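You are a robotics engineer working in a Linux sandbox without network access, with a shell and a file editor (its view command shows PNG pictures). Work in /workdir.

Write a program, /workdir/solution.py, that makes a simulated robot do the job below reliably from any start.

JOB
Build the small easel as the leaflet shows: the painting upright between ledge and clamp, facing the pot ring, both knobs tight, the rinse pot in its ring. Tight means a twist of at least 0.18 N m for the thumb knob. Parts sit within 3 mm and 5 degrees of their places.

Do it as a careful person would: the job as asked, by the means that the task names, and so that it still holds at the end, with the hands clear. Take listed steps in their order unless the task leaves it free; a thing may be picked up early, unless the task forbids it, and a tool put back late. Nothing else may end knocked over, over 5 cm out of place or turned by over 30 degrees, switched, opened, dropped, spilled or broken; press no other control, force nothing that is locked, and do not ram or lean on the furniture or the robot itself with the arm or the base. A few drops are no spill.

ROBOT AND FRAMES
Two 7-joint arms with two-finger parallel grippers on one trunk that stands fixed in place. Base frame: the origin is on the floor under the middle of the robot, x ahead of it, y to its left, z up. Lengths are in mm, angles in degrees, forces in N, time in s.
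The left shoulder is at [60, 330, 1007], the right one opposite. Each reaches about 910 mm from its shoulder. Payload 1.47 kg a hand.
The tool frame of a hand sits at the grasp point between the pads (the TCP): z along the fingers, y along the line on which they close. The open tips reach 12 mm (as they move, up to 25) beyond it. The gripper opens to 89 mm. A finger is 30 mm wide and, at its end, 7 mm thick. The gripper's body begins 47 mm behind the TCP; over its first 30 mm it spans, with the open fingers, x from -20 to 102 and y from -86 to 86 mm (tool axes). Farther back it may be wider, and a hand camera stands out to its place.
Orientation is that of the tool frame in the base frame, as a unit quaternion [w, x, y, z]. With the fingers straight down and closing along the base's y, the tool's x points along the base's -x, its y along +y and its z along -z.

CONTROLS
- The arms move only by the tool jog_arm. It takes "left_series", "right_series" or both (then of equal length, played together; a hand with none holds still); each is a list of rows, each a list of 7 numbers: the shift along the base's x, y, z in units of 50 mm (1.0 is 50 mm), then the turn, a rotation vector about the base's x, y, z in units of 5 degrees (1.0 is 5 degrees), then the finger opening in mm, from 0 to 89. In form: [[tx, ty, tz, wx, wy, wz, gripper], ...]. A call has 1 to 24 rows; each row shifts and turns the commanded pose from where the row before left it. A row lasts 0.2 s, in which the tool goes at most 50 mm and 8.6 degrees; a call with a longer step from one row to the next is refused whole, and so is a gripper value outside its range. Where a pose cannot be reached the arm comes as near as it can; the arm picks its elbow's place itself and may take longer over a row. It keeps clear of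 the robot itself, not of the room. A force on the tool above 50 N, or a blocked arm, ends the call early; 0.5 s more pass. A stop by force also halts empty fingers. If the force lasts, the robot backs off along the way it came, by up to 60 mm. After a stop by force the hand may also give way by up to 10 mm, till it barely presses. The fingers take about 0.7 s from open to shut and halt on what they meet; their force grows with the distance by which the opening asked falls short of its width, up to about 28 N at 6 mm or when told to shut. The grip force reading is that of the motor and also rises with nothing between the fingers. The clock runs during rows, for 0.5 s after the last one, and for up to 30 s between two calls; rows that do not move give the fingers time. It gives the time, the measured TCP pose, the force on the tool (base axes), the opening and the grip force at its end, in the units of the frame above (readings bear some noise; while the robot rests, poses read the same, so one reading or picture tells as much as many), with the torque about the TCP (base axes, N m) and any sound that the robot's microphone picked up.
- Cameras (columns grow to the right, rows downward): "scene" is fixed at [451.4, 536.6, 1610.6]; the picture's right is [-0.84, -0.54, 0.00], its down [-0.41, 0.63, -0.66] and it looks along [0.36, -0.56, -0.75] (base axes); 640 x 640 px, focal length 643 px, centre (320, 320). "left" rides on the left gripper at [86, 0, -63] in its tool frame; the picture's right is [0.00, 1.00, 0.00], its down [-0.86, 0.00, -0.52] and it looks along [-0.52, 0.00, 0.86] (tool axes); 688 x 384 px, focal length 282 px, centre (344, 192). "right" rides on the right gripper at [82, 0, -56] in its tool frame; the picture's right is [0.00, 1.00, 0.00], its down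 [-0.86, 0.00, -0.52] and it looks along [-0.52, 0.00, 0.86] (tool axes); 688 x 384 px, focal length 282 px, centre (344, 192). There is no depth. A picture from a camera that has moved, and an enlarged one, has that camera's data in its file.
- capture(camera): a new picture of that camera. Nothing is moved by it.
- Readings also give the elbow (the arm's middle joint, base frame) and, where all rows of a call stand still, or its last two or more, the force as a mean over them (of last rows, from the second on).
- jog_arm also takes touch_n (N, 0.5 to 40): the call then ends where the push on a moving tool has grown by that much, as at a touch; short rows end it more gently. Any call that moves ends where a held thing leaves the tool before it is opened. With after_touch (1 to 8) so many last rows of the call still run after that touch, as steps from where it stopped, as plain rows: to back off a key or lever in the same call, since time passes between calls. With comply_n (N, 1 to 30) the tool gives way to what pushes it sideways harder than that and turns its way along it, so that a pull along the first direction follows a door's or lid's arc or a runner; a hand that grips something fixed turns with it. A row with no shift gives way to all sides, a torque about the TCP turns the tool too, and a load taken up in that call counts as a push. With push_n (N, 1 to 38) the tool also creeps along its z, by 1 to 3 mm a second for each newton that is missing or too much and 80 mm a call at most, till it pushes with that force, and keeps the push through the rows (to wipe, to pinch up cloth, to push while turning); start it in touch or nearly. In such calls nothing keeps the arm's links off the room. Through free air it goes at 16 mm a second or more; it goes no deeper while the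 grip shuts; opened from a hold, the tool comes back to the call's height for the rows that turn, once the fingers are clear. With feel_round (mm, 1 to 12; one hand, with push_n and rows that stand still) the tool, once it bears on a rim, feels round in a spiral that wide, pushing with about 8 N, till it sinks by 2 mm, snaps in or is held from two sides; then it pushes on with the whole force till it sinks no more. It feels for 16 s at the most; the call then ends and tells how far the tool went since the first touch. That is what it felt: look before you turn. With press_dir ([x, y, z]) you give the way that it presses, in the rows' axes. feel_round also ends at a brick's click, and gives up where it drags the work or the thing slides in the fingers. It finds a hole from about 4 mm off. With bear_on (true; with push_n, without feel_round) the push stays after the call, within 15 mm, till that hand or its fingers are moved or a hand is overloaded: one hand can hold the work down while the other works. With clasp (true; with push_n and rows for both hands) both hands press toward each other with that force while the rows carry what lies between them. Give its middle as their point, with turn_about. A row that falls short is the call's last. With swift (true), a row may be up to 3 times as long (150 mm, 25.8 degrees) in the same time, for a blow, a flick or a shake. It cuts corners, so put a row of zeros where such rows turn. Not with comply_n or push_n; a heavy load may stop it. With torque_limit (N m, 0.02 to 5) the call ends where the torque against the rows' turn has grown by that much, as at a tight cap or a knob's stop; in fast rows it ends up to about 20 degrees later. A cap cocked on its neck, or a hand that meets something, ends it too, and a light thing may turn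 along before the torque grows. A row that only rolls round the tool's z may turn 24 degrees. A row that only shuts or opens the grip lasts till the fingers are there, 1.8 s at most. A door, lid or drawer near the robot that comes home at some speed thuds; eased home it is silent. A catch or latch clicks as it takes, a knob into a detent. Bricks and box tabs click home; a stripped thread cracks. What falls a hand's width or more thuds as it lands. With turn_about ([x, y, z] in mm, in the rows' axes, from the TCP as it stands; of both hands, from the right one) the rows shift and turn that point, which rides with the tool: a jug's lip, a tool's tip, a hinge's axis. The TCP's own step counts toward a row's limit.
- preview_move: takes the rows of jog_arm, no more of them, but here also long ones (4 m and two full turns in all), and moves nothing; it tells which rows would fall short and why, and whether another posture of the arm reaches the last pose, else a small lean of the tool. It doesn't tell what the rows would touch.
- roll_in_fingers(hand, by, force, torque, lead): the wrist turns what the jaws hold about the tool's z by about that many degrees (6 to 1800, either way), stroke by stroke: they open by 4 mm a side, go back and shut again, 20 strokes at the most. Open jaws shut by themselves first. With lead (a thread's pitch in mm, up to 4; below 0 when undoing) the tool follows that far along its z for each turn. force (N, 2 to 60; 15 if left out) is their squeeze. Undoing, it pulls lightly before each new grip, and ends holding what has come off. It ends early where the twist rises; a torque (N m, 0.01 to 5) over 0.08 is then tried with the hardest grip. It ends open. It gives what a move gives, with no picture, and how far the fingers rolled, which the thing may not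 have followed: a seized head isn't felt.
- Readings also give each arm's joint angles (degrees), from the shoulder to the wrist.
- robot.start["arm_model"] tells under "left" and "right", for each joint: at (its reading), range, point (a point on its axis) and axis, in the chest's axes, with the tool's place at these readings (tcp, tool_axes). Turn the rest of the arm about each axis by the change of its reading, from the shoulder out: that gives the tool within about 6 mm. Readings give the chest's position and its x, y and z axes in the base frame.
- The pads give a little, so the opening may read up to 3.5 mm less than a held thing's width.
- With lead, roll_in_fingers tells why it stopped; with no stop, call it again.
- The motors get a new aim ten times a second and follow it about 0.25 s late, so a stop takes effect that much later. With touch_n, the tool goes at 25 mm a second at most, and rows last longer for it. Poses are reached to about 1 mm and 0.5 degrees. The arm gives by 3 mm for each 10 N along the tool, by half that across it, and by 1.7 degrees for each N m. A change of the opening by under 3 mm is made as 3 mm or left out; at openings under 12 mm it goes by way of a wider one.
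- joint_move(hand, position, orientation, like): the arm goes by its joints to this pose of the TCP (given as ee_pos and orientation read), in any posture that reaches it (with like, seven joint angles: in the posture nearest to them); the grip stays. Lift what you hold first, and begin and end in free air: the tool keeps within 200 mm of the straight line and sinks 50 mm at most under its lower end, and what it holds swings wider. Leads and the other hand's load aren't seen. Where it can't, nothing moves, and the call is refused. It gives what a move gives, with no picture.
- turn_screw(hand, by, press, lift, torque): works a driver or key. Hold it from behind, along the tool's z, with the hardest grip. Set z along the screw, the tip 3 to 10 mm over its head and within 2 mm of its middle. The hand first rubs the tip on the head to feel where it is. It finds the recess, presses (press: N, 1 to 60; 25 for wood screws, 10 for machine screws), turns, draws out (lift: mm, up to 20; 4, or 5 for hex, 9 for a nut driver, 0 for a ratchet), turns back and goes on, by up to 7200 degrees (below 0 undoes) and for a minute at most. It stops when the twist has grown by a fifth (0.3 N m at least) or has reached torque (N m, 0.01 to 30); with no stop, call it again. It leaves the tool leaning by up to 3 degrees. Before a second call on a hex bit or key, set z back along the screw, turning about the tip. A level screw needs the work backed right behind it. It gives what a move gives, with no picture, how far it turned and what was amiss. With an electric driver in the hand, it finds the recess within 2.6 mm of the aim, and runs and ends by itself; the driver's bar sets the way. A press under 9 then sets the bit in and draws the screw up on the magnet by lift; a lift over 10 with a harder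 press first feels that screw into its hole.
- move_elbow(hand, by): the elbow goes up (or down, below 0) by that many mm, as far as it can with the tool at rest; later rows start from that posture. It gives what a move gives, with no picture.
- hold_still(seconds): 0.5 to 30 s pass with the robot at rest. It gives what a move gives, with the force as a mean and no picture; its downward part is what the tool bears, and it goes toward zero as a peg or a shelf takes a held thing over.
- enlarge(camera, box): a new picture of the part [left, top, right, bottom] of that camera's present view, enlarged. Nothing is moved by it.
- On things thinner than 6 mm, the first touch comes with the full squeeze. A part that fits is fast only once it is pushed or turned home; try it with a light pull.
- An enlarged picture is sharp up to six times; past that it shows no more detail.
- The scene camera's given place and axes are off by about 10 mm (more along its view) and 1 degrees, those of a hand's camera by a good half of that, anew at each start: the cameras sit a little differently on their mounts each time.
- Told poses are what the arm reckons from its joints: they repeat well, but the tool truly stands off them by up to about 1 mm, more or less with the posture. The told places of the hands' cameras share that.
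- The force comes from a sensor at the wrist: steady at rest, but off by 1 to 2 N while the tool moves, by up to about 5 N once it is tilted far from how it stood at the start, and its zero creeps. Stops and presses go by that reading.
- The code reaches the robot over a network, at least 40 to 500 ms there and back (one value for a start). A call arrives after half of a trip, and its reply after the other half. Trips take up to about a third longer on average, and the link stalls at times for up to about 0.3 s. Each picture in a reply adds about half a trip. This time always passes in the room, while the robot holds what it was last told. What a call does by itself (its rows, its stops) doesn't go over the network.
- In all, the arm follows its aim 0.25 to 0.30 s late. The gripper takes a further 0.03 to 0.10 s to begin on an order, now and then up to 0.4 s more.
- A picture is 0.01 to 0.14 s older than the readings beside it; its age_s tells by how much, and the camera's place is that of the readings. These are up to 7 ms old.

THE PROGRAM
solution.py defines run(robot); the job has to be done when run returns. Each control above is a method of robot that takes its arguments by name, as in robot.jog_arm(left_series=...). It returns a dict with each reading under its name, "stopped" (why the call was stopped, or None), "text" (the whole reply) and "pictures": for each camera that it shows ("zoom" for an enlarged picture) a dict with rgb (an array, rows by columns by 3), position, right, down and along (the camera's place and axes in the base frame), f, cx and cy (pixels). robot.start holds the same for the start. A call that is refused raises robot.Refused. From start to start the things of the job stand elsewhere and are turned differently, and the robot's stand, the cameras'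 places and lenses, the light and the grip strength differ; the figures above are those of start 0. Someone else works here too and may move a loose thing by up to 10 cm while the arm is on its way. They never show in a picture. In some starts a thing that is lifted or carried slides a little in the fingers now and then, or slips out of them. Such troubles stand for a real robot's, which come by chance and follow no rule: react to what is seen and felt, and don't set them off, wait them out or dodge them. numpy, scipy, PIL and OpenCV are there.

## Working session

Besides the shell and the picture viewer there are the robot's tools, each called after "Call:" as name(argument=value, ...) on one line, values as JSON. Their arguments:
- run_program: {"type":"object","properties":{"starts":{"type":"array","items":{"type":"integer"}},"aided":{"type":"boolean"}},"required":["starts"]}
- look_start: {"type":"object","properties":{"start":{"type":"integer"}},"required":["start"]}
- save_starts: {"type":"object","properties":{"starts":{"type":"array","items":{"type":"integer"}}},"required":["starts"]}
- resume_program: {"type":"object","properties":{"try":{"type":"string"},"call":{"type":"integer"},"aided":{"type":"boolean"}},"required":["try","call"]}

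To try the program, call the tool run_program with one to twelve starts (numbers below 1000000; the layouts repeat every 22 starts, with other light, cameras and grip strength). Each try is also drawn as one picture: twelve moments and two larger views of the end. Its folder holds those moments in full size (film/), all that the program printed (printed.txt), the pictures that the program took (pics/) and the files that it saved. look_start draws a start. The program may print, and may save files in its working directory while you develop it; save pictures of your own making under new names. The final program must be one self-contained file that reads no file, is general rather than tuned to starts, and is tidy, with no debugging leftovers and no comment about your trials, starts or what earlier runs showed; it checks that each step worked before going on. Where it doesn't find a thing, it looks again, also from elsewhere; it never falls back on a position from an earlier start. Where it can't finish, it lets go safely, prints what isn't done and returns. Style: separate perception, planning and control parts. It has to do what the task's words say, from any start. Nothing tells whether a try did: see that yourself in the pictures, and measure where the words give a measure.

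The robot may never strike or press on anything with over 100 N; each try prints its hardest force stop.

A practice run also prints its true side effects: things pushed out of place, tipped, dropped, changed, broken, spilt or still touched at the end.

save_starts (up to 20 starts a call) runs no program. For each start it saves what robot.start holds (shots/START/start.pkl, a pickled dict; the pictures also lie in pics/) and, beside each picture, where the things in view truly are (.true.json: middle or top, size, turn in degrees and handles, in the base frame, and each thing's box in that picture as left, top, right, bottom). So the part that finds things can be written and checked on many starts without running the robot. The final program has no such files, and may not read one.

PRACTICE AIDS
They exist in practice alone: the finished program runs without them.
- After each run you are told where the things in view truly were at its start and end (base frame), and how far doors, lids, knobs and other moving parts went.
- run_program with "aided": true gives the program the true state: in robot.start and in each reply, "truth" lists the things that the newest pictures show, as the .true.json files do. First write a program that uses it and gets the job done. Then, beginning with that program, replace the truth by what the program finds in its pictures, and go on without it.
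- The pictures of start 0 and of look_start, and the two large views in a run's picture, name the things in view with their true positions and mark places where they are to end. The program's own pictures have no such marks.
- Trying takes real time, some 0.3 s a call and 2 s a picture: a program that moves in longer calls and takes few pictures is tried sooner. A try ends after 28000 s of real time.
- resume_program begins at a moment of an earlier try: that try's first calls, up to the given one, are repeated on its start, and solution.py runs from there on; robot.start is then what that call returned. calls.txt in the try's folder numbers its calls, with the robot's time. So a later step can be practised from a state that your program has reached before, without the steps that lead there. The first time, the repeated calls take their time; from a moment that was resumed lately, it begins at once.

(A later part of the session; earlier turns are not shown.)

```bash
cd /workdir/dev; cat src/60_eyes.py src/25_world.py; cat dbg.py
```

```text
# ======================================================================================
# Looking: takes the pictures and keeps the world's things where they show them
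# ======================================================================================
TABLE_AREA = (490, -640), (1000, 480)
# How far the parts that do not keep to their seats may shift and turn, in their own axes.
PLAY = dict(mast=(0, 0, 0, .3, .3, 1), painting=(2.5, 1.5, 0, 1.5, 0, 1), clamp=(.7, .7, .2, 5, 0, 1))


class Eyes:
    """Knows from where to look, and what to make of the views."""

    def __init__(self, control):
        self.control, self.world, self.planner = control, control.world, control.planner
        self.first_pictures = control.robot.start["pictures"]
        self.used = {hand: [] for hand in HANDS}    # camera poses that were looked from

    def whole(self, camera, picture=None):
        picture = picture or self.control.call("capture", camera=camera)["pictures"][camera]
        view = View(picture, camera, self.world)
        colour = view.measure_table()
        if colour is not None:
            view.table_colour = self.world.table_colours[camera] = colour
        return view

    def close_up(self, camera, point, size):
        """An enlarged view round a point, about `size` mm high."""
        picture, arm = self.first_pictures[camera], self.world.arms.get(camera)
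        C = arm.T @ arm.lens if arm else camera_pose(picture) @ self.world.lens_errors[camera]
        local, full = apply(inv(C), point), np.array(np.shape(picture["rgb"])[1::-1])
        share = size * picture["f"] / max(local[2], 1) / full[1]
        if share > .9:
            return self.whole(camera)
        half = full / 2 * max(share, 1 / 6)
        middle = np.clip(local[:2] / local[2] * picture["f"] + full / 2, half, full - half)
        corners = np.r_[middle - half, middle + half].round().astype(int).tolist()
        reply = self.control.call("enlarge", camera=camera, box=corners)
        return View(reply["pictures"]["zoom"], camera, self.world)

    def move_to_see(self, hand, points, distances, elevations, without=()):
        """Brings a hand's camera where it sees the points from a new side; tells whether it could."""
        arm, target = self.world.arms[hand], points.mean(0)
        boxes, balls = self.world.solids(without), self.world.arms[OTHER[hand]].balls()
        steepness = np.sin(np.radians(np.median(elevations)))

        def worth(C):
            novelty = min([apart(C, E)[1] + apart(C, E)[0] / 8 for E in self.used[hand][-4:]] + [60])
            return (novelty / 20 - 4 * abs(unit(C[:3, 3] - target)[2] - steepness)
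                    - 4 * hidden(points, C[:3, 3], boxes, balls).mean())
        q = self.planner.lookout(arm, target, worth, distances, balls, elevations)
        if q is None or not self.control.travel(arm, q):
            return False
        self.used[hand].append(arm.T @ arm.lens)
        return True

    def look_down(self, hand, spot, distances):
        """Views of a spot on the table: one, or none."""
        points = grid(np.subtract(spot, 60), np.add(spot, 61), 30, TABLE_Z + 10)
        return [self.whole(hand)] if self.move_to_see(hand, points, distances, (45, 60, 75)) else []

    def look_at(self, things, poses):
        """Views of parts on the easel that may have any of the poses."""
        points = np.vstack([apply(T, some(thing.shape.balls[:, :3], 8)) for thing, T in zip(things, poses)])
        middle, span = points.mean(0), max(norm(np.ptp(points, axis=0)) * 1.2, 160)
        views = [self.close_up(hand, middle, span) for hand in HANDS
                 if self.move_to_see(hand, points, (320, 390), (20, 35, 50), things)]
        return views + [self.close_up("scene", middle, span + 200)]

    def look_round(self):
        """Views of the table's middle and views of its two halves."""
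        middle, halves, scene = [], [], self.whole("scene")
        spots = dict(left=[(680, 230), (620, 180)], right=[(740, -400), (660, -380)])
        halves += self.look_down("right", spots["right"][0], (380, 440))
        for hand, spot in (("left", spots["left"][0]), ("right", spots["right"][1])):
            for distance in (300, 370, 330):
                middle += self.look_down(hand, (690, -100), (distance,))
            halves += self.look_down(hand, spot, (380, 440))
        halves += self.look_down("left", spots["left"][1], (380, 440))
        return middle, [scene] + halves

    def survey(self):
        """Finds how the cameras sit and where everything lies."""
        world = self.world
        at_start = [self.whole(camera, picture) for camera, picture in self.first_pictures.items()]
        for arm in world.arms.values():
            self.control.grip(arm, 15)
        for _ in range(3):
            middle, views = self.look_round()
            base = calibrate(world, [view for view in middle + views[:1] if view.table_colour is not None])
            if base:
                break
        else:
            raise Trouble("the base is not to be seen")
        for view in at_start + views:
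            view.first = view.told @ world.lens_errors[view.camera]
        world.things, base.place = [base], 0
        world.table_edge = find_table_edge([view for view in at_start + views + middle
                                            if view.table_colour is not None])
        views += middle[::3]
        world.things += search(views, ["leaflet"], grid((780, -100), (1200, 400), 16), world.things)
        self.add_missing(views, grid(*TABLE_AREA))
        parts = [thing for thing in world.things if thing.kind not in ("leaflet", "stand")]
        fit_lenses(world, list({id(view): view for view in views + middle}.values()),
                   [on_table(thing, 3, 3) for thing in parts], (2, 1.5, 1, 1))
        self.find_missing()
        world.unseen = []

    def add_missing(self, views, spots, rests=USUAL_WAY):
        """Searches the views for the parts that are not yet found."""
        on_plate = box_distances(spots + Z * 5, self.world.one("base").boxes()[:1])[:, 0] < 0
        spots = spots + np.outer(on_plate, Z * PLATE)
        for kinds in self.world.missing():
            for thing in search(views, kinds, spots, self.world.things, rests):
                self.world.things.append(thing)
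                if thing.kind == "painting" and not self.world.all("stand"):
                    self.world.things.append(Thing("stand", thing.T @ shift(z=-STAND_FOOT)))

    def find_missing(self, near=None):
        """Looks again, from new sides, for the parts that are not found: first near a given point."""
        if near is not None and self.world.missing():
            near = np.clip(near[:2], np.add(TABLE_AREA[0], 60), (820, 330))
            views = [view for hand in HANDS for view in self.look_down(hand, near, (330, 420, 520))]
            views.append(self.close_up("scene", np.r_[near, TABLE_Z], 500))
            self.add_missing(views, grid(np.maximum(near - 200, TABLE_AREA[0]), near + 200), ANY_WAY)
        for x in (620, 780):
            if self.world.missing():
                views = []
                for hand, y in (("left", 260), ("right", -420), ("left", 20), ("right", -200)):
                    views += self.look_down(hand, (x, y), (380, 460))
                views.append(self.whole("scene"))
                self.add_missing(views, grid(*TABLE_AREA), ANY_WAY)

    def relocate(self, thing, views, radius):
        """Sets a standing thing to its best match within the radius; tells whether there is one."""
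        known = self.world.standing(without=[thing] + self.world.all("stand") * (thing.kind == "painting"))
        if thing.kind == "base":
            known = [other for other in known if not other.mounted]
        screens = [b for other in known for b in solids_of(other.shape, other.T)]
        screens += self.world.solids(without=self.world.standing())
        middle, k = thing.middle, thing.shape.rest_like(thing.T)
        spots = grid(middle - radius, middle + radius + 1, 6 if radius < 60 else 9)
        options = [judge(views, on_table(thing, 4, 4), screens, .7)]
        options += finds(views, thing.kind, spots, known, slice(k, k + 1), most=3)
        best = max(options, key=lambda find: find.weight + .03 * (find is options[0]))
        if best.quality < FOUND:
            return False
        T = min((best.thing.T @ S for S in thing.shape.same), key=lambda T: apart(T, thing.T)[1])
        if thing.kind in ("knob", "pot"):
            T = frame(T[:3, 3], thing.T[:3, 1], T[:3, 2])
        change = T @ inv(thing.T)
        for other in self.world.things:
            if (other is thing or thing.kind == "base" and other.mounted or thing.kind == "painting"
                    and other.kind == "stand" and norm(other.middle - thing.middle) < 80):
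                other.T = change @ other.T
        return True

    def refresh(self, views, without=()):
        """Checks that the things in view still stand where they did, and follows those that do not."""
        for thing in self.world.standing(without):
            if thing.kind == "base" or not (thing.mounted or thing.kind in ("stand", "leaflet")):
                find = judge(views, on_table(thing, 3, 3), self.world.solids(without=[thing]), .7)
                if find.share > .35 and find.quality < .3:
                    self.relocate(thing, views, 130)

    def before_pick(self, arm, thing):
        """Finds exactly where the part under a hand lies."""
        views = [self.whole(arm.name), self.whole("scene")]
        self.refresh(views, without=[thing])
        if not (self.relocate(thing, views, 30) or self.relocate(thing, views, 130)):
            if thing.kind != "base":
                self.world.things.remove(thing)
            raise Trouble(f"the {thing.kind} is not where it was")
        if thing.kind == "mast":
            self.find_stud(thing, views[:1])

    def find_stud(self, mast, views):
        """Turns the belief about a mast round if the views show the stud at its other end."""
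        views = views + [self.close_up("scene", apply(mast.T, Z * z), 120) for z in (0, MAST_WOOD)]
        shares = []
        for T in (mast.T, mast.T @ END_FOR_END):
            model = Model(Thing("mast", T), (Freedom(.7, .7, 1, 0, 0, 0), T))
            model.shape = STUD
            fit(views, [model], self.world.solids(), (1.5, 1))
            shares.append((model.support * model.seen + .4 * 15) / (model.seen + 15))
        if shares[1] > shares[0] + .12:
            mast.T = mast.T @ END_FOR_END

    def between_fingers(self, arm, thing):
        """Whether a part is still there now that the hand has come down on it."""
        model = on_table(thing, 2, 2)
        fit([self.whole(arm.name)], [model], self.world.solids(without=[thing]), (2, 1.2))
        return model.support > .3 or model.seen < 15

    def views_of(self, point, size, arm):
        """Views of a point by the easel: from the working arm, the other arm and the scene camera."""
        base = self.world.one("base")
        span = norm(point - base.middle) + 260
        return [self.whole(arm.name), self.close_up(OTHER[arm.name], point, size),
                self.close_up("scene", (point + base.middle) / 2, span)]

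    def easel_models(self):
        """Models of the mounted parts; they slide together, lean together, and each has its play."""
        base = self.world.one("base")
        slide = Freedom(3, 3, .8, .1, .1, 1), pose(base.middle)
        lean = Freedom(0, 0, 0, .3, .3, .5), base.T @ MAST_FRAME
        models = [Model(base, slide)]
        for thing in self.world.things:
            if thing.mounted and thing is not base:
                pivot = Z * 17 if thing.kind == "mast" else thing.shape.middle
                play = Freedom(*PLAY.get(thing.kind, (.9, .9, .5, 1, 1, 1.5))), thing.T @ pose(pivot)
                on_masts = thing.kind not in ("pot", "spacer", "ledge")
                models.append(Model(thing, play, *[lean] * on_masts, slide))
        return models

    def fit_easel(self, views, extra=()):
        """Fits the easel, and further models, to the views; gives the models with the base first."""
        screens = self.world.solids(without=[thing for thing in self.world.things if thing.mounted]
                                    + [model.thing for model in extra])
        for _ in range(2):
            for view in views[1:]:
                view.links = [(Freedom(.6, .6, .6, .06, .06, .06), view.first)]
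            base, *parts = self.easel_models()
            fit(views, [base, *parts, *extra], screens)
            for model in parts:
                if model.thing.kind not in PLAY:
                    del model.links[0]
            if base.support > .45 or base.seen < 40:
                return [base, *parts, *extra]
            if not self.relocate(base.thing, views, 130):
                break
        raise Trouble("the easel is not where it was")

    def after_slide(self, thing, shape, views, F, sizes):
        """The pose that best suits a part which may have slid and turned about the frame F."""
        screens = self.world.solids(without=[thing])
        samples = [some(shape.edges[in_sight(view, shape, thing.T, screens)], 160) for view in views]
        poses, scores = climb(lambda poses, slack: edge_match(views, samples, poses, slack),
                              np.repeat(thing.T[None], 8, 0), F[:3, :3], apply(inv(thing.T), F[:3, 3]),
                              sizes, 5, 40)
        return poses[scores.argmax()]

    def before_placing(self, arm, point):
        """Finds exactly how a hand holds its part, and how the easel stands to it."""
        thing = arm.held
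        shape = SQUEEZED_PAINTING if thing.kind == "painting" else thing.shape
        views = self.views_of(point, 170 if shape.radius < 60 or thing.kind == "mast" else 260, arm)
        swivel = 3 if shape.radius > 30 else .3     # a small part shows too little of its tilt
        fits = []
        slid = self.after_slide(thing, shape, views, arm.T @ shift(z=15), (7, 0, 7, 0, 3 * swivel, 0))
        for T in (thing.T, slid):
            model = Model(thing, (Freedom(3, .4, 3, min(swivel, .6), swivel, .6), arm.T))
            model.first, model.shape = T, shape
            fits.append(self.fit_easel(views, [model]))
        models = fits[1] if fits[1][-1].support > fits[0][-1].support + .03 else fits[0]
        for model in models[:-1]:
            model.thing.T = model.T
        if models[-1].support < FOUND and models[-1].seen > 25:
            raise Trouble(f"the {thing.kind} is not seen in the hand")
        thing.T = models[-1].T
        if thing.kind == "mast":
            self.find_stud(thing, views[:2])
        arm.in_hand = inv(arm.T) @ thing.T

    def examine(self, views, things):
        """Finds how the easel stands; gives those of the things that are in view and yet not seen."""
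        for thing in things:
            if thing.kind == "painting":
                thing.T = self.after_slide(thing, thing.shape, views, thing.T, (4, 0, 0, 0, 0, 0))
        models = self.fit_easel(views)
        for model in models:
            model.thing.T = model.T
        return [model.thing for model in models
                if model.thing in things and model.support < .35 and model.seen > 40]

    def after_placing(self, arm, thing):
        """Finds how a part that a hand has just left sits; tells whether it is seen there."""
        views = self.views_of(thing.middle, max(120, 2.4 * thing.shape.radius), arm)
        return not self.examine(views, [thing])

    def inspect(self, things):
        """Takes a good look at mounted parts; gives those that are not in their places."""
        return self.examine(self.look_at(things, [thing.T for thing in things]), things)

    def find_on_easel(self, kind, number):
        """Looks for a lost part in its seat, or caught on the way down to it."""
        seat = seat_for(self.world, kind, number)
        thing, screens = Thing(kind, seat.T), self.world.solids()
        poses = moved(seat.T, np.outer(np.arange(0, norm(seat.way[-1]) - 8, 4), seat.up))
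        views = self.look_at([thing] * 2, poses[[0, -1]])
        options = []
        for T in poses:
            play = Freedom(1.5, 1.5, 2, 4, 4, 2), pose(apply(T, thing.shape.middle))
            options.append(judge(views, Model(Thing(kind, T), play), screens, .7))
        best = max(options, key=lambda find: find.quality)
        if best.quality > .55:
            thing.place = number
            if norm(best.thing.middle - thing.middle) > 5:
                thing.T = best.thing.T
            self.world.things.append(thing)
class World:
    """What the program believes about the arms, the table and the things on it."""

    def __init__(self, arms):
        self.arms = arms
        self.things = []
        self.table_edge = 480.
        self.unseen = [box((470, -700, TABLE_Z), (1500, 600, TABLE_Z + 150)),
                       box((790, -700, TABLE_Z), (1500, 600, TABLE_Z + 300))]
        self.lens_errors = {camera: np.eye(4) for camera in HANDS + ("scene",)}
        self.table_colours = {}

    def all(self, kind):
        return [thing for thing in self.things if thing.kind == kind]

    def one(self, kind):
        return self.all(kind)[0]

    def seated(self, kind, number):
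        return next((thing for thing in self.all(kind) if thing.place == number), None)

    def standing(self, without=()):
        """The things that no hand holds."""
        held = [arm.held for arm in self.arms.values()]
        return [thing for thing in self.things if thing not in held and thing not in without]

    def missing(self):
        """The kinds of the kit's parts that are not found, in the kit's groups."""
        groups = [[kind for k, kind in enumerate(kinds) if kinds[:k + 1].count(kind) > len(self.all(kind))]
                  for kinds in KIT]
        return [kinds for kinds in groups if kinds]

    def boxes(self, without=()):
        """Boxes round all that a hand has to keep off."""
        table = box((self.table_edge - 15, -1000, TABLE_Z - 300), (1500, 1000, TABLE_Z))
        trunk = box((-250, -420, 0), (150, 420, 980))
        bounds = [box((-250, -1000, 0), (1500, -670, 2000)), box((400, 650, 0), (1500, 1000, 1100))]
        things = [b for thing in self.standing(without) for b in thing.boxes()]
        return [table, trunk] + bounds + self.unseen + things

    def solids(self, without=()):
        """Boxes that can hide a thing from a camera."""
        return [(thing.T @ B, half) for thing in self.things if thing not in without
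                for B, half in thing.shape.solids]

    def robot_screens(self, camera):
        """Boxes and balls for the parts of the robot that can block a camera's view."""
        boxes, balls = [], []
        for arm in self.arms.values():
            boxes += [(arm.T @ B, half + 1) for B, half in finger_boxes(arm.gap)]
            body = arm.hand_balls(arm.gap)
            body = body[(body[:, 2] < -50) & ((body[:, 0] < 30) | (arm.name != camera))]
            balls += [carried(arm.T, body), arm.link_balls(arm.q) + [0, 0, 0, 12]]
        return boxes, np.vstack(balls)




# ---------------- dev wrapper ----------------
import pickle, os, time, traceback, builtins
np.set_printoptions(precision=1, suppress=True, linewidth=200)
KIND={'easel base':'base','easel mast':'mast','spacer block':'spacer','canvas ledge':'ledge','balloon painting':'painting','canvas clamp':'clamp','head rail':'rail','rinse pot':'pot','thumb knob':'knob','canvas stand':'stand'}
OPT={}
def flat_truth(tr):
    if isinstance(tr,dict):
        if 'things' in tr: return tr['things']
        return [t for v in tr.values() for t in flat_truth(v)]
    return list(tr or [])
class Rec:
    def __init__(s,robot,n=0):
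        s.r=robot; s.start=robot.start; s.Refused=robot.Refused; s.n=n; s.log=open('log.txt','w'); s.f=open('rec.pkl','wb'); s.truth=[]; s.t=0
        s.keep('start',{},robot.start)
    def keep(s,name,k,r):
        d={a:b for a,b in r.items() if a!='pictures'}; d['pictures']={c:{a:(b if a!='rgb' else np.shape(b)) for a,b in p.items()} for c,p in (r.get('pictures') or {}).items()}
        pickle.dump(('call',s.n,name,k,d),s.f); s.f.flush()
        if r.get('pictures') and r.get('truth'):
            new=flat_truth(r['truth']); s.truth=[(s.n,t) for t in new]+[(n,t) for n,t in s.truth if n>s.n-3]
    def say(s,*a): builtins.print(*a,file=s.log); s.log.flush()
    def __getattr__(s,name):
        def call(**k):
            if name=='roll_in_fingers' and OPT.get('skip_roll'): return {'stopped':'skipped twist','text':'','fingers rolled':2200}
            try: r=getattr(s.r,name)(**k)
            except s.Refused as e: s.say('  REFUSED',name,np.array(k.get('like',0)),np.array(k.get('position',0)),str(e)[:200]); raise
            s.n+=1; s.keep(name,k,r); s.t=r.get('time',s.t)
            h=k.get('hand') or ('left' if 'left_series' in k else 'right')
            a={a:(b if not a.endswith('series') else (len(b),np.round(np.sum(b,0)*[50,50,50,5,5,5,1/len(b)],1).tolist())) for a,b in k.items() if a not in('like','orientation','position','press_dir')}
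            if name in('capture','enlarge'): s.say(' ',s.n,name,k['camera']); return r
            extra=[l[:260] for l in r['text'].split('\n') if not l.startswith(('left_','right_','time','chest','stopped')) and 'joints allow' not in l and l.strip()][:4]
            s.say(' ',s.n,name[:5],h[0],*[b if x.endswith('series') else f'{x}={b}' for x,b in a.items() if x!='hand'],np.array(k['like']).round() if 'like' in k else '','dq%.0f'%np.abs(np.array(k['like'])-r[h+'_joint angles']).max() if 'like' in k else '','t=%.0f'%s.t,'p',r.get(h+'_ee_pos'),'F',r.get(h+'_wrist_force'),'g',r.get(h+'_finger_gap'),('STOP '+r['stopped'][:110]) if r['stopped'] else '',extra or '')
            return r
        return call
def state_of(j):
    w=j.world
    return dict(arms={h:{k:(v if k!='held' else None) for k,v in a.__dict__.items()} for h,a in w.arms.items()},things=[(t.kind,t.T.copy(),t.place) for t in w.things],
        held={h:(w.things.index(a.held) if a.held in w.things else None) for h,a in w.arms.items()},world={k:v for k,v in w.__dict__.items() if k not in('arms','things')},gaps=dict(j.control.asked_gap),tight=set(j.tight),used=j.eyes.used,
        first={c:{**p,'rgb':np.shape(p['rgb'])} for c,p in j.eyes.first_pictures.items()})
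def job_from(st,robot):
    w=World({}); w.__dict__.update(st['world'])
    for h,d in st['arms'].items():
        a=Arm.__new__(Arm); a.__dict__.update(d); w.arms[h]=a
    for k,T,p in st['things']:
        t=Thing(k,T.copy()); t.place=p; w.things.append(t)
    for h,i in st['held'].items(): w.arms[h].held=None if i is None else w.things[i]
    c=Control.__new__(Control); c.robot=robot; c.world=w; c.planner=Planner(w); c.asked_gap=dict(st['gaps'])
    e=Eyes.__new__(Eyes); e.control,e.world,e.planner,e.used=c,w,c.planner,st['used']; e.first_pictures={k:{**p,'rgb':np.zeros(p['rgb'],np.uint8)} for k,p in st['first'].items()}
    j=Job.__new__(Job); j.control,j.world,j.planner,j.eyes=c,w,c.planner,e; j.tight=set(st.get('tight',()))
    return j
def versus(R,t):
    ts=[x for n,x in R.truth if KIND.get(x['name'])==t.kind]
    if not ts: return '%s %s'%(t.kind,t.middle)
    x=min(ts,key=lambda x:norm(np.array(x['centre'])-t.middle)); k=2 if t.kind=='mast' and abs(t.T[2,2])<.5 else 0
    return '%s %s err %s yaw %.1f/%s tilt %.1f/%s'%(t.kind,t.middle,t.middle-x['centre'],yaw_of(t.T[:,k])-90*(k==2),x['yaw'],np.degrees(np.arccos(min(1,abs(t.T[2,2])))),x.get('tilt'))
def instrument(j,R):
    global print, fit
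    def print(*a): builtins.print(*a); R.say('!!',*a,traceback.format_exc() if isinstance(a[-1],Exception) and not isinstance(a[-1],Trouble) else '')
    plain=fit; last=[]
    def fit(views,models,*a,**k):
        plain(views,models,*a,**k); last[:]=models
    def enc(a):
        return ('things',[j.world.things.index(x) for x in a]) if isinstance(a,list) else ('arm',a.name) if isinstance(a,Arm) else ('thing',j.world.things.index(a)) if isinstance(a,Thing) and a in j.world.things else ('val',a)
    def wrap(obj,name,after=None,snap=True):
        f=getattr(obj,name)
        def g(*a,**k):
            if snap: pickle.dump(('state',R.n,name,[enc(x) for x in a],state_of(j)),R.f); R.f.flush()
            t=time.process_time()
            if name in('mount','place_base','recover','find_missing','adjust'): R.say('==',name,*[x for x in a],'call',R.n,'t=%.0f'%R.t)
            r=f(*a,**k)
            if after: R.say('#',name,after(r,*a),'cpu %.1f'%(time.process_time()-t))
            return r
        setattr(obj,name,g)
    sup=lambda: ' '.join('%s:%.2f/%d'%(m.thing.kind[:3],m.support,m.seen) for m in last)
    W=j.world
    offs=lambda: ' '.join('%s%s'%(t.kind[:3],j.offset(t)) for t in W.things if t.mounted and t.kind in('painting','clamp'))
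    tr=lambda: ' '.join(versus(R,t) for t in W.things if t.mounted and t.kind in('painting','clamp'))
    wrap(j.eyes,'survey',lambda r:'edge %s '%W.table_edge+' '.join('%s %s'%(c,step_between(np.eye(4),E)) for c,E in W.lens_errors.items())+''.join('\n#    %s'%versus(R,t) for t in W.things))
    wrap(j.eyes,'find_missing',lambda r,*a:W.missing())
    wrap(j.eyes,'before_pick',lambda r,arm,t:versus(R,t))
    wrap(j.eyes,'before_placing',lambda r,arm,p:versus(R,arm.held)+' | '+sup())
    wrap(j.eyes,'after_placing',lambda r,arm,t:'%s %s | %s | %d %s'%(r,versus(R,t),sup(),0,offs()))
    wrap(j.eyes,'between_fingers',lambda r,arm,t:'%s %s'%(r,sup()))
    wrap(j.eyes,'find_on_easel',lambda r,k,n:'%s %s %s'%(k,n,W.seated(k,n) and versus(R,W.seated(k,n))))
    wrap(j.eyes,'inspect',lambda r,a:'%s | %s | %s\n#    %s'%([t.kind for t in r],sup(),offs(),tr()))
    wrap(j,'nudge',lambda r,*a:a[1:],False); wrap(j,'work_down',lambda r,*a:a[2],False)
    wrap(j.eyes,'find_stud',lambda r,t,v:versus(R,t),False)
    wrap(j,'adjust',lambda r,t:t.kind); wrap(j,'feel_for_stud',lambda r,*a:r,False); wrap(j,'tighten',lambda r,*a:r,False)
    wrap(j,'mount'); wrap(j,'place_base',lambda r:'%s %s'%(r,versus(R,W.one('base')))); wrap(j,'recover')
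    wrap(j,'lower',lambda r,arm,seat,*a:'height %.1f lateral %s'%(r,apply(inv(seat.T),arm.held.T[:3,3])[:2]),False)
    wrap(j.planner,'next_move',lambda m,*a:'%s %s cost %.1f table %s hook %s toolz %s -> %s'%(m.arm.name,m.thing.middle,m.cost,m.seat.on_table,m.hook,m.pick.poses[0][:3,2].round(2).tolist(),m.place.poses[0][:3,2].round(2).tolist()),False)
def run(robot):
    if 'resume' in OPT:
        n,st=pickle.load(open(OPT['resume'],'rb')); R=Rec(robot,n); j=job_from(st,R); j.control.note(robot.start); j.eyes.survey=lambda: None
    else: R=Rec(robot); j=Job(R)
    instrument(j,R)
    try: (OPT.get('main') or Job.run)(j)
    except Exception:
        R.say(traceback.format_exc()); builtins.print(traceback.format_exc()[-500:])
    import resource; R.say('END t=%.0f cpu %.0f mem %d'%(R.t,time.process_time(),resource.getrusage(0).ru_maxrss//1024))
```

```bash
cd /workdir/dev; cat src/00_head.py src/20_robot.py
```

```text
"""Builds the small easel: masts, spacers, ledge, painting, clamp, head rail, knobs, rinse pot.

Sections: geometry and part models, robot model, perception, planning, control, the job.
Lengths are in mm, angles in degrees, and a pose is a 4 x 4 matrix in the robot's base frame.
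"""
import itertools
from collections import namedtuple

import cv2
import numpy as np
from scipy.sparse.csgraph import dijkstra
from scipy.spatial.transform import Rotation


class Trouble(Exception):
    """A step did not go as planned; it may be tried again."""


# ======================================================================================
# Geometry
# ======================================================================================
X, Y, Z = np.eye(3)
inv, norm = np.linalg.inv, np.linalg.norm


def unit(v):
    v = np.asarray(v, float)
    return v / np.maximum(norm(v, axis=-1, keepdims=True), 1e-12)


def pose(p=(0, 0, 0), R=np.eye(3)):
    T = np.eye(4)
    T[:3, :3], T[:3, 3] = R, p
    return T


def shift(x=0., y=0., z=0.):
    return pose((x, y, z))


def twist(v):
    """Pose from a shift and a rotation vector."""
    return pose(v[:3], Rotation.from_rotvec(np.radians(v[3:6])).as_matrix())


def turn(axis, angle):
    return twist(np.r_[0, 0, 0, unit(axis) * angle])


def apply(T, points):
    return np.asarray(points, float) @ T[:3, :3].T + T[:3, 3]


def frame(p, y, z):
    """Pose at p with the given z axis and its y axis as near to y as can be."""
    z = unit(z)
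    x = unit(np.cross(y, z))
    return pose(p, np.array([x, np.cross(z, x), z]).T)


def step_between(A, B):
    """Shift and rotation vector, in base axes, that lead from pose A to pose B."""
    spin = Rotation.from_matrix(B[:3, :3] @ A[:3, :3].T).as_rotvec()
    return np.r_[B[:3, 3] - A[:3, 3], np.degrees(spin)]


def apart(A, B):
    """Distance and angle between two poses."""
    d = step_between(A, B)
    return norm(d[:3]), norm(d[3:])


def blend(A, B, t):
    d = step_between(A, B) * t
    return pose(A[:3, 3] + d[:3], twist(d)[:3, :3] @ A[:3, :3])


def heading(angle):
    return np.array([np.cos(np.radians(angle)), np.sin(np.radians(angle)), 0.])


def yaw_of(v):
    return np.degrees(np.arctan2(v[1], v[0]))


def box(lo, hi, T=np.eye(4)):
    """A box as its middle pose and half sizes."""
    lo, hi = np.asarray(lo, float), np.asarray(hi, float)
    return T @ pose((lo + hi) / 2), np.abs(hi - lo) / 2


def box_distances(points, boxes):
    """Signed distances of points (..., 3) from each of the boxes: (..., boxes)."""
    R = np.concatenate([T[:3, :3] for T, _ in boxes], axis=1)
    offset = np.concatenate([T[:3, 3] @ T[:3, :3] for T, _ in boxes])
    d = np.abs(points @ R - offset) - np.concatenate([half for _, half in boxes])
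    a, b, c = d[..., 0::3], d[..., 1::3], d[..., 2::3]
    outside = np.sqrt(np.maximum(a, 0) ** 2 + np.maximum(b, 0) ** 2 + np.maximum(c, 0) ** 2)
    return outside + np.minimum(np.maximum(np.maximum(a, b), c), 0)


def hidden(points, eye, boxes, balls=()):
    """Which of the points (n, 3) have a box or a ball between themselves and the eye."""
    rays = eye - points
    covered = np.zeros(len(points), bool)
    if len(boxes):
        R = np.concatenate([T[:3, :3] for T, _ in boxes], axis=1)
        start = points @ R - np.concatenate([T[:3, 3] @ T[:3, :3] for T, _ in boxes])
        half, pace = np.concatenate([half for _, half in boxes]) - .4, rays @ R + 1e-9
        ends = np.array([(-half - start) / pace, (half - start) / pace])
        ends = ends.reshape(2, len(points), len(boxes), 3)
        enters, leaves = ends.min(0).max(-1), ends.max(0).min(-1)
        covered |= (np.maximum(enters, 0) < np.minimum(leaves, 1)).any(1)
    if len(balls):
        to_ball, away = balls[:, :3] - eye, -unit(rays)
        along = away @ to_ball.T
        covered |= (((to_ball ** 2).sum(1) - along ** 2 < balls[:, 3] ** 2) & (along > 0)
                    & (along < norm(rays, axis=1)[:, None])).any(1)
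    return covered


def fill_with_balls(boxes, largest=14.):
    """Balls (x, y, z, radius) that roughly fill the boxes."""
    balls = []
    for T, half in boxes:
        r = np.clip(half.min(), 4., largest)
        spans = [np.linspace(-max(h - r, 0), max(h - r, 0), int(np.ceil(max(h - r, 0) / r)) + 1)
                 for h in half]
        centres = apply(T, list(itertools.product(*spans)))
        balls.append(np.c_[centres, np.full(len(centres), r)])
    return np.concatenate(balls)


def carried(T, balls):
    """Balls moved by one pose or by a stack of poses."""
    centres = balls[:, :3] @ np.swapaxes(T[..., :3, :3], -1, -2) + T[..., None, :3, 3]
    return np.concatenate([centres, np.broadcast_to(balls[:, 3:], centres.shape[:-1] + (1,))], -1)


def moved(T, v):
    """Poses (..., 4, 4) shifted by vectors (..., 3) in base axes."""
    T = T + np.zeros(np.shape(v)[:-1] + (4, 4))
    T[..., :3, 3] += v
    return T


def clearance(balls, boxes):
    """The least gap between balls (..., n, 4) and the boxes."""
    centres = balls[..., :3].reshape(-1, 3)
    lo, hi = centres.min(0, initial=1e4), centres.max(0, initial=-1e4)
    near = [(T, half) for T, half in boxes
            if norm(np.clip(T[:3, 3], lo, hi) - T[:3, 3]) < norm(half) + 150] or boxes[:1]
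    return (box_distances(balls[..., :3], near).min(-1) - balls[..., 3]).min(-1)


def gap_between(balls, others):
    """The least gap between balls (..., n, 4) and other balls (m, 4)."""
    a, b = balls[..., :3], others[:, :3]
    square = (a * a).sum(-1)[..., None] - 2 * a @ b.T + (b * b).sum(-1)
    return (np.sqrt(np.maximum(square, 0)) - balls[..., 3:] - others[:, 3]).min((-1, -2))


# ======================================================================================
# Robot model: kinematics and the room that an arm takes up
# ======================================================================================
HANDS = ("left", "right")
OTHER = dict(left="right", right="left")
JOINT_LOW = np.array([-175, -116, -175, -3, -175, -95, -175.])
JOINT_HIGH = np.array([175, 118, 175, 181, 175, 178, 175.])
EASY_LOW = np.array([-100, -60, -90, 40, -150, -70, -150.])      # postures that are preferred
EASY_HIGH = np.array([100, 85, 90, 145, 150, 105, 150.])
LINKS = np.array([[0, 0, 0], [0, 0, 293], [52.5, 0, 0], [-77.5, 0, 342.5], [0, 0, 0],
                  [-76, 0, 97], [0, 0, 149.8]])
LINK_BALLS = np.array([     # joint, place in its frame, radius; the links bow to one side
    [1, 0, 0, 0, 70], [1, 0, 30, 100, 70], [1, 0, 0, 215, 68], [3, 0, -15, 0, 66], [3, 0, 75, 0, 54],
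    [3, -25, 85, 55, 42], [3, -55, 65, 115, 42], [3, -77, -5, 105, 52], [3, -77, 10, 160, 52],
    [4, 0, 0, -135, 52], [4, 0, 50, -90, 38], [4, 0, 70, -45, 34], [4, 0, 50, 0, 50],
    [5, 0, -22, 0, 54], [5, -60, 0, 0, 52]])
TOOL_AXES = np.diag([-1., -1, 1])
FULL_GAP = 89.


def about(axis, radians):
    """Rotation matrices about the y (1) or z (2) axis."""
    i, j = (axis + 1) % 3, (axis + 2) % 3
    R = np.zeros(np.shape(radians) + (3, 3))
    R[..., i, i] = R[..., j, j] = np.cos(radians)
    R[..., j, i] = np.sin(radians)
    R[..., i, j] = -R[..., j, i]
    R[..., axis, axis] = 1
    return R


def finger_tip(gap):
    """How far the finger tips reach beyond the TCP at this opening."""
    return np.sqrt(55. ** 2 - (gap / 2 - 9) ** 2) - 30


def finger_boxes(gap):
    tip, y = finger_tip(gap), gap / 2
    return [box((-x, side * y0, z0), (x, side * y1, z1)) for side in (-1, 1)
            for x, y0, y1, z0, z1 in ((16, y, y + 7, tip - 42, tip),
                                      (10, y + 7, y + 14, tip - 42, tip - 9),
                                      (16, y + 2, y + 24, -55, tip - 40),
                                      (8, y + 20, max(y + 44, 60), -85, tip - 50))]


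class Arm:
    """One arm with its hand and camera: its model and its last known state."""

    def __init__(self, name, model, chest, lens):
        self.name = name
        self.shoulder = np.add(chest, model["point"][0])
        self.sense = np.sign(model["axis"][0][2])    # the arms are mirror images
        self.told_lens = lens       # camera pose in the tool frame, as told
        self.lens_error = np.eye(4)
        self.q = self.T = self.force = None
        self.gap = FULL_GAP
        self.held = self.in_hand = self.held_gap = None     # a thing, its pose in the tool frame

    @property
    def lens(self):
        return self.told_lens @ self.lens_error

    def lost_hold(self):
        """Whether the fingers have shut past the width of what they held."""
        return self.held is not None and self.gap < self.held_gap - 4

    def forward(self, q):
        """Tool poses, and the joints' points and frames, for joint angles (..., 7)."""
        q = np.radians(q)
        R, p = np.eye(3), np.broadcast_to(self.shoulder, q.shape[:-1] + (3,))
        points, frames = [], []
        for j in range(7):
            R = R @ (about(1, q[..., j]) if j % 2 else about(2, self.sense * q[..., j]))
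            points.append(p)
            frames.append(R)
            p = p + R @ LINKS[j]
        T = np.zeros(q.shape[:-1] + (4, 4))
        T[..., :3, :3], T[..., :3, 3], T[..., 3, 3] = R @ TOOL_AXES, p, 1
        return T, np.stack(points, -2), np.stack(frames, -3)

    def inverse(self, T):
        """Postures that reach the tool pose T, one set for each angle of the last joint."""
        q7 = np.radians(np.arange(-170, 171, 2.5))
        R6 = T[:3, :3] @ TOOL_AXES @ about(2, -self.sense * q7)
        reach = T[:3, 3] - R6 @ (LINKS[5] + LINKS[6]) - self.shoulder
        upper, fore = LINKS[1] + LINKS[2], LINKS[3]
        bend = ((reach ** 2).sum(1) - upper @ upper - fore @ fore) / (2 * norm(upper) * norm(fore))
        ok = np.abs(bend) < 1
        q7, R6, reach = q7[ok], R6[ok], reach[ok]
        q4 = np.arccos(bend[ok]) + np.arctan2(upper[0], upper[2]) - np.arctan2(fore[0], fore[2])
        in6 = np.einsum("nij,ni->nj", R6, reach)
        lean = (about(1, -q4) @ upper + fore)[:, 2] / np.hypot(in6[:, 0], in6[:, 2])
        found = []
        for wrist, shoulder in itertools.product((1, -1), repeat=2):
            q6 = np.arctan2(-in6[:, 0], in6[:, 2]) + wrist * np.arccos(np.clip(lean, -1, 1))
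            R5 = R6 @ about(1, -q6)
            in5 = np.einsum("nij,ni->nj", R5, reach)
            q5 = np.arctan2(in5[:, 1], -in5[:, 0])
            R3 = R5 @ about(2, -q5) @ about(1, -q4)
            q1 = np.arctan2(shoulder * R3[:, 1, 2], shoulder * R3[:, 0, 2])
            q2 = shoulder * np.arccos(np.clip(R3[:, 2, 2], -1, 1))
            q3 = np.arctan2(shoulder * R3[:, 2, 1], -shoulder * R3[:, 2, 0])
            s = self.sense
            q = np.degrees(np.stack([s * q1, q2, s * q3, q4, s * q5, q6, q7], 1))
            q[:, 5] = (q[:, 5] + 180) % 360 - 180
            found.append(q[(np.abs(lean) <= 1) & ((q > JOINT_LOW) & (q < JOINT_HIGH)).all(1)])
        return np.concatenate(found)

    def follow(self, q, goal, rounds=4):
        """Moves postures (n, 7) by the least change to a nearby pose; also tells which arrive."""
        for k in range(rounds + 1):
            T, points, frames = self.forward(q)
            D = goal[:3, :3] @ T[:, :3, :3].transpose(0, 2, 1)
            spin = (D - D.transpose(0, 2, 1))[:, (2, 0, 1), (1, 2, 0)] / 2
            error = np.c_[(goal[:3, 3] - T[:, :3, 3]) / 300, spin]
            if k == rounds:
                return q, norm(error, axis=1) < .004
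            axes = np.stack([frames[:, j, :, 1] if j % 2 else self.sense * frames[:, j, :, 2]
                             for j in range(7)], 1)
            J = np.concatenate([np.cross(axes, T[:, None, :3, 3] - points) / 300, axes], 2)
            gain = np.linalg.solve(J.transpose(0, 2, 1) @ J + 1e-3 * np.eye(6), error[..., None])
            q = q + np.degrees(J @ gain)[..., 0]

    def hand_balls(self, gap):
        """Balls (x, y, z, radius) that cover the hand, in the tool frame."""
        tip, y = finger_tip(gap), gap / 2
        balls = []
        for s in (-1, 1):
            balls += [(x, s * (y + 3.5), tip - z, 3.5)
                      for x in (-12.5, -4, 4, 12.5) for z in (3.5, 12, 22, 34)]
            balls += [(x, s * (y + 8), tip - z, 6) for x in (-5, 5) for z in (15, 26)]
            balls += [(0, s * (y + 14), tip - 46, 16), (0, s * (y + 28), tip - 62, 14),
                      (0, s * max(y + 30, 46), -68, 13), (0, s * 26, -70, 25),
                      (0, s * 20, -98, 31), (0, s * 12, -130, 39), (0, s * 12, -168, 42)]
            balls += [(13 * s, v, -57, 10) for v in (-40, -20, 0, 20, 40)]
            balls += [(-42, 7 * s, z, 14) for z in (-94, -112)]
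        camera = apply(self.lens, (0, 0, -20))
        balls += [(*camera, 22), (0, 0, -205, 46), (0, 0, -240, 52)]
        balls += [(*(camera + t * (np.array([35, 0, -125]) - camera)), 9) for t in (.4, .6, .8)]
        return np.array(balls, float)

    def link_balls(self, q):
        """Balls (..., n, 4) that cover the arm from the shoulder to the wrist."""
        _, points, frames = self.forward(q)
        joint, offset = LINK_BALLS[:, 0].astype(int), LINK_BALLS[:, 1:4] * [1, -self.sense, 1]
        centres = points[..., joint, :] + (frames[..., joint, :, :] @ offset[..., None])[..., 0]
        radii = np.broadcast_to(LINK_BALLS[:, 4:], centres.shape[:-1] + (1,))
        return np.concatenate([centres, radii], -1)

    def load_balls(self):
        """The hand and what it holds, in the tool frame."""
        hand = self.hand_balls(self.gap)
        return np.vstack([hand, carried(self.in_hand, self.held.shape.balls)]) if self.held else hand

    def balls(self):
        """The arm, its hand and what it holds, where they now are."""
        return np.vstack([self.link_balls(self.q), carried(self.T, self.load_balls())])
```

```bash
cd /workdir/dev; cat src/10_parts.py
```

```text
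# ======================================================================================
# Part models
# ======================================================================================
TABLE_Z = 740.
MAST_X = 55.            # the masts stand this far to either side of the easel's middle
MAST_WOOD, MAST_TIP = 239., 261.                # from a mast's foot to its shoulder and stud's tip
HEIGHTS = dict(spacer=34., ledge=60., painting=74., clamp=198., rail=239., knob=253.)   # likewise
MAST_FRAME = shift(0, 23, 54) @ turn(X, -10)    # top of the socket block; z along the masts
MAST_PLAY = .9          # a mast sags back by this angle in its socket
RING = shift(70, -56, 16)                       # floor of the pot ring
RING_GRIPS = [(axis, 57, [apply(RING, (0, 0, 8))]) for axis in (X, Y)]
PLATE, STAND_FOOT = 16., 8.                     # heights above the table
LEAFLET_LEAN = 30.
# Lit faces against the table's colour: mean and spread of log brightness, red/green, blue/green.
PAINTS = dict(table=((-.03, 0, 0), (.22, .07, .11)), light=((.25, -.03, .04), (.13, .06, .09)),
              dark=((-.75, .27, -.2), (.33, .1, .17)), black=((-1.2, .06, .12), (.5, .11, .12)),
              green=((-.6, -.9, .17), (.3, .28, .12)), white=((.3, -.17, .25), (.33, .08, .12)),
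              red=((-1.2, 1.5, -.3), (.7, .6, .5)), linen=((-.4, -.08, .15), (.5, .1, .14)),
              brass=((0, -.05, -.4), (.5, .12, .7)))
UPRIGHT_PAINTS = ("red", "linen")       # the painting's front and back; they are seen in the shade


class Shape:
    """A rigid part in its own frame: boxes that bound it, and samples of its edges and faces.

    An edge sample is a row of: point, tangent, the normals of the two faces that meet there, and
    for the outline of a drum its signed radius. A face sample is: point, normal, paint.
    """

    def __init__(self):
        self.boxes = []         # bound the part
        self.solids = []        # lie within it, and so hide its own edges
        self.edges = np.zeros((0, 13))
        self.skin = np.zeros((0, 7))
        self.grips = []         # closing axis, width, points that the pads may be set on
        self.same = [np.eye(4)]     # turns that leave the part as it is

    def add_edge(self, a, b, n1, n2, spacing=6., radius=0.):
        a, b = np.asarray(a, float), np.asarray(b, float)
        n = int(np.clip(norm(b - a) / spacing, 2, 24))
        points = a + np.outer((np.arange(n) + 1) / (n + 1), b - a)
        rest = np.tile(np.r_[unit(b - a), unit(n1), unit(n2), radius], (n, 1))
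        self.edges = np.vstack([self.edges, np.c_[points, rest]])

    def add_skin(self, points, normal, paint):
        rows = [np.r_[point, normal, list(PAINTS).index(paint)] for point in points]
        self.skin = np.vstack([self.skin, rows])

    def add_box(self, lo, hi, paint, T=np.eye(4), spacing=6., skip=lambda middle: False):
        self.boxes.append(box(lo, hi, T))
        self.solids.append(self.boxes[-1])
        ends = np.array([lo, hi], float)
        for k, i, j in ((0, 1, 2), (1, 2, 0), (2, 0, 1)):
            for si, sj in itertools.product((0, 1), repeat=2):
                a = ends.copy()
                a[:, i], a[:, j] = ends[si, i], ends[sj, j]
                if not skip(a.mean(0)):
                    self.add_edge(*apply(T, a), T[:3, i] * (2 * si - 1), T[:3, j] * (2 * sj - 1),
                                  spacing)
        counts = np.round((ends[1] - ends[0]) / (5 * spacing)).astype(int)
        for k, side in itertools.product(range(3), (0, 1)):
            spans = [np.linspace(a, b, 2 * n + 1)[1::2] for a, b, n in zip(*ends, counts)]
            spans[k] = [ends[side, k]]
            if paint and all(len(span) for span in spans):
                self.add_skin(apply(T, list(itertools.product(*spans))), T[:3, k] * (2 * side - 1),
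                              paint)

    def add_rectangle(self, middle, width, depth, up=1, T=np.eye(4), spacing=3.5):
        """The rim of a hole, or a label, in a face that looks up or down."""
        corners = apply(T, np.add(middle, np.array(
            [[-1, -1, 0], [1, -1, 0], [1, 1, 0], [-1, 1, 0]]) * [width / 2, depth / 2, 0]))
        for k in range(4):
            self.add_edge(corners[k - 1], corners[k], T[:3, 2] * up, T[:3, 2] * up, spacing)

    def add_circle(self, middle, radius, up=1, outer=False, n=24):
        for angle in np.arange(n) * 360 / n:
            d = heading(angle)
            row = np.r_[middle + radius * d, np.cross(Z, d), Z * up, d if outer else Z * up, 0]
            self.edges = np.vstack([self.edges, row])

    def add_drum(self, radius, bottom, top, paint, rims=(-1, 1), spacing=3.):
        self.boxes.append(box((-radius, -radius, bottom), (radius, radius, top)))
        self.solids.append(box(*np.array([[-1, -1, 0], [1, 1, 0]]) * radius * .7
                               + [Z * bottom, Z * top]))
        for side in (-1, 1):
            self.add_edge(Z * bottom, Z * top, 0 * Z, 0 * Z, spacing, side * radius)
            if side in rims:
                self.add_circle(Z * (top if side > 0 else bottom), radius, side, True,
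                                int(np.clip(2 * radius, 8, 32)))
        for d in [heading(angle) for angle in range(0, 360, 45)] if paint else []:
            self.add_skin([radius * d + Z * (bottom + top) / 2], d, paint)

    def finish(self, *turns):
        """Completes the shape; the turns are the ways it lies on a table, the usual one first."""
        corners = np.concatenate([apply(T, half * list(itertools.product((-1, 1), repeat=3)))
                                  for T, half in self.boxes])
        self.middle = (corners.min(0) + corners.max(0)) / 2
        self.radius = norm(corners - self.middle, axis=1).max()
        self.rests = []
        for T in (turns or (np.eye(4),)):
            middle = apply(T, self.middle)
            self.rests.append(shift(-middle[0], -middle[1], -apply(T, corners)[:, 2].min()) @ T)
        self.balls = fill_with_balls(self.boxes)
        return self

    def rest_like(self, T):
        """The number of the way of lying that is nearest to the pose T."""
        return int(np.argmax([max((T @ S)[2, :3] @ rest[2, :3] for S in self.same)
                              for rest in self.rests]))


def flat(T):
    """The pose on the table that is nearest to T."""
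    return shift(*T[:2, 3], TABLE_Z) @ turn(Z, yaw_of(T[:, 0]))


def spins(n):
    return [turn(Z, 360 * k / n) for k in range(n)]


def base_shape():
    s = Shape()
    s.add_box((-119.6, -92.1, 0), (119.6, 92.1, 15), None, spacing=10, skip=lambda m: m[2] < 10)
    s.add_box((-85, -20, -33), (85, 20, 0), "light", MAST_FRAME, skip=lambda m: m[2] < -30)
    for side in (-1, 1):
        s.add_rectangle((side * MAST_X, 0, 0), 16.5, 16.5, T=MAST_FRAME)
    s.add_rectangle((-50, -56, 16.3), 90.5, 30.5, spacing=6)
    for radius in (25.6, 29):
        s.add_circle(apply(RING, (0, 0, 12)), radius)
    s.boxes.append(box((-29, -29, 0), (29, 29, 12), RING))
    s.add_skin([(x, y, 16) for x in (-107, -55, 15, 108) for y in (-82, -22, 80)], Z, "dark")
    s.add_skin([(x, -47, 16) for x in (-80, -60, -40, -20)], Z, "white")
    s.grips = [(MAST_FRAME[:3, 1], 40, [apply(MAST_FRAME, (x, 0, -12)) for x in (0, -25, 25)])]
    return s.finish()


def stud_shape(s):
    s.add_drum(2.9, MAST_WOOD, MAST_TIP, None, rims=(1,), spacing=1.5)
    return s


def mast_shape():
    s = Shape()
    s.add_box((-8, -8, 6), (8, 8, MAST_WOOD - 6), "light", spacing=5,
              skip=lambda m: abs(m[2] - MAST_WOOD / 2) > 9)
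    for T in spins(4):
        side, beside = T[:3, 0], T[:3, 1]
        for z, up in ((0, -1), (MAST_WOOD, 1)):
            end, slope = 6 * side + z * Z, side + Z * up / 3
            s.add_edge(end - 6 * beside, end + 6 * beside, Z * up, slope, spacing=2)
            s.add_edge(end + 6 * beside, end + 2 * side + 8 * beside - 6 * up * Z,
                       slope, beside + Z * up / 3)
    s.solids.append(box((-6, -6, 0), (6, 6, MAST_WOOD)))
    s.boxes = [box((-8, -8, 0), (8, 8, MAST_WOOD))]
    stud_shape(s)
    s.grips = [(axis, 16, [Z * z for z in (130, 110, 90, 150)]) for axis in (X, Y)]
    s.same = spins(4)
    return s.finish(turn(Y, 90))


def spacer_shape():
    s = Shape()
    s.add_box((-13.9, -13.9, 0), (13.9, 13.9, 26), "black", spacing=3)
    s.add_rectangle((0, 0, 26), 17.6, 17.6)
    s.add_rectangle((0, 0, 0), 17.6, 17.6, -1)
    s.grips = [(axis, 28, [Z * 13]) for axis in (X, Y)]
    s.same = spins(4) + [T @ shift(z=26) @ turn(X, 180) for T in spins(4)]
    return s.finish(np.eye(4), turn(X, 90))


def ledge_shape():
    s = Shape()
    s.add_box((-110, -34, 0), (110, 18, 14), "light", skip=lambda m: m[1] < -33 and m[2] > 13)
    s.add_box((-110, -34, 14), (110, -29.5, 21), None, skip=lambda m: m[2] < 15)
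    for side, (z, up) in itertools.product((-1, 1), ((0, -1), (14, 1))):
        s.add_rectangle((side * MAST_X, 0, z), 18, 18, up, spacing=2.5)
    s.grips = [(Y, 52, [np.array([x, -8, 7]) for x in (0, -40, 40, -80, 80, -92, 92)])]
    return s.finish(np.eye(4), turn(X, 180), turn(X, 90), turn(X, -90))


def clamp_shape():
    s = Shape()
    s.add_box((-80, -32.7, 0), (80, 17.8, 20), "green", skip=lambda m: m[2] < 1 and abs(m[0]) > 70)
    for side in (-1, 1):
        s.add_rectangle((side * MAST_X, 0, 20), 18, 18, spacing=2.5)
        s.add_rectangle((side * MAST_X, 0, 6), 18, 18, -1, spacing=2.5)
        s.add_edge((side * 80, -28.7, 6), (side * 80, 13.8, 6), X * side, -Z)
    for y, side in ((-28.7, 1), (13.8, -1)):
        s.add_edge((-80, y, 0), (80, y, 0), Y * side, -Z)
    s.solids = [box((-80, -32.7, 6), (80, 17.8, 20)), box((-80, -32.7, 0), (80, -28.7, 6)),
                box((-80, 13.8, 0), (80, 17.8, 6))]
    s.grips = [(Y, 51, [np.array([x, -7.5, 12]) for x in (0, -20, 20)])]
    return s.finish(np.eye(4), turn(X, 180), turn(X, 90), turn(X, -90))


def rail_shape():
    s = Shape()
    s.add_box((-80, -13, 0), (80, 13, 14), "dark", spacing=5)
    for side, (z, up) in itertools.product((-1, 1), ((0, -1), (14, 1))):
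        s.add_circle(np.array([side * MAST_X, 0, z]), 5, up, n=10)
    points = [np.array([x, 0, 7]) for x in (0, -20, 20)]
    s.grips = [(Y, 26, points), (Z, 14, points)]
    s.same = spins(2) + [T @ shift(z=14) @ turn(X, 180) for T in spins(2)]
    return s.finish(np.eye(4), turn(X, 90))


def painting_shape(thickness=17.):
    s, half = Shape(), thickness / 2
    s.add_box((-90, -half, 0), (90, half, 130), None)
    s.add_skin([(x, 0, 130) for x in range(-80, 81, 20)], Z, "white")
    for side in (-1, 1):
        s.add_skin([(side * 90, 0, z) for z in (30, 70, 110)], X * side, "white")
    for side, paint in ((-1, "red"), (1, "linen")):
        s.add_skin([(x, side * half, z) for x in range(-45, 46, 18) for z in (114, 124)], Y * side, paint)
    s.grips = [(Y, 17, [np.array([x, 0, 118]) for x in (0, -25, 25, -50, 50, -72, 72)])]
    return s.finish(np.eye(4), turn(X, -90), turn(X, 90))


def stand_shape():
    s = Shape()
    s.add_box((-60, -35, 0), (60, 35, 8), "dark")
    for side in (-1, 1):
        s.add_box((-60, min(side * 9.5, side * 21), 8), (60, max(side * 9.5, side * 21), 40), "dark",
                  skip=lambda m: m[2] < 9)
    s.same = spins(2)
    return s.finish()


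def knob_shape():
    s = Shape()
    s.add_drum(14.4, 5, 18, "black")
    s.add_drum(9, 0, 5, None, rims=(-1,))
    s.add_circle(0 * Z, 3, -1, n=6)
    round_about = np.array([heading(angle) for angle in range(0, 360, 45)])
    s.add_skin(np.vstack([10 * round_about, 5 * round_about[::2]]) + Z * 18, Z, "black")
    s.add_skin(12 * round_about + Z * 5, -Z, "black")
    s.add_skin(6 * round_about[::2], -Z, "brass")
    s.grips = [(heading(a), 29, [Z * 12]) for a in np.arange(0, 180, 22.5)]
    s.same = spins(16)
    return s.finish(np.eye(4), turn(X, 180), turn(X, 90))


def pot_shape():
    s = Shape()
    s.add_drum(23.5, 2, 50, "white", spacing=5)
    s.boxes = [box((-23.5, -23.5, 0), (23.5, 23.5, 50))]
    s.add_circle(Z * 50, 20.5)
    round_about = np.array([heading(angle) for angle in range(0, 360, 30)])
    s.add_skin(np.vstack([22 * round_about, 15 * round_about[::2]]) + Z * 50, Z, "white")
    s.add_skin(15 * round_about, -Z, "white")
    s.grips = [(heading(a), 47, [Z * 36]) for a in np.arange(0, 180, 22.5)]
    s.same = spins(16)
    return s.finish(np.eye(4), turn(X, 180), turn(X, 90))


def leaflet_shape():
    s = Shape()
    board = turn(X, -LEAFLET_LEAN)
    s.add_box((-210, 0, 0), (210, 2, 302), None, board, spacing=15, skip=lambda m: m[1] > .5)
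    s.add_skin(apply(board, [(x, 0, z) for x in range(-180, 181, 45) for z in (30, 130, 230, 280)]),
               -board[:3, 1], "white")
    s.boxes.append(box((-210, 0, 70), (210, 40, 302), board))
    return s.finish()


SHAPES = dict(base=base_shape(), mast=mast_shape(), spacer=spacer_shape(), ledge=ledge_shape(),
              painting=painting_shape(), stand=stand_shape(), clamp=clamp_shape(),
              rail=rail_shape(), knob=knob_shape(), pot=pot_shape(), leaflet=leaflet_shape())
SQUEEZED_PAINTING = painting_shape(11.)     # the canvas gives in the grip
STUD = stud_shape(Shape())
END_FOR_END = shift(z=MAST_WOOD) @ turn(X, 180)     # turns a mast round
KIT = (["clamp", "ledge", "painting"], ["mast", "mast", "rail", "pot"],
       ["spacer", "spacer", "knob", "knob"])    # from the easiest to find to the hardest


class Thing:
    """One part and where it is believed to be."""

    def __init__(self, kind, T):
        self.kind, self.shape, self.T = kind, SHAPES[kind], T
        self.place = None       # the number of its seat, once it is mounted

    @property
    def mounted(self):
        return self.place is not None

    @property
    def middle(self):
        return apply(self.T, self.shape.middle)

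    def boxes(self, T=None):
        T = self.T if T is None else T
        return [(T @ B, half) for B, half in self.shape.boxes]
```

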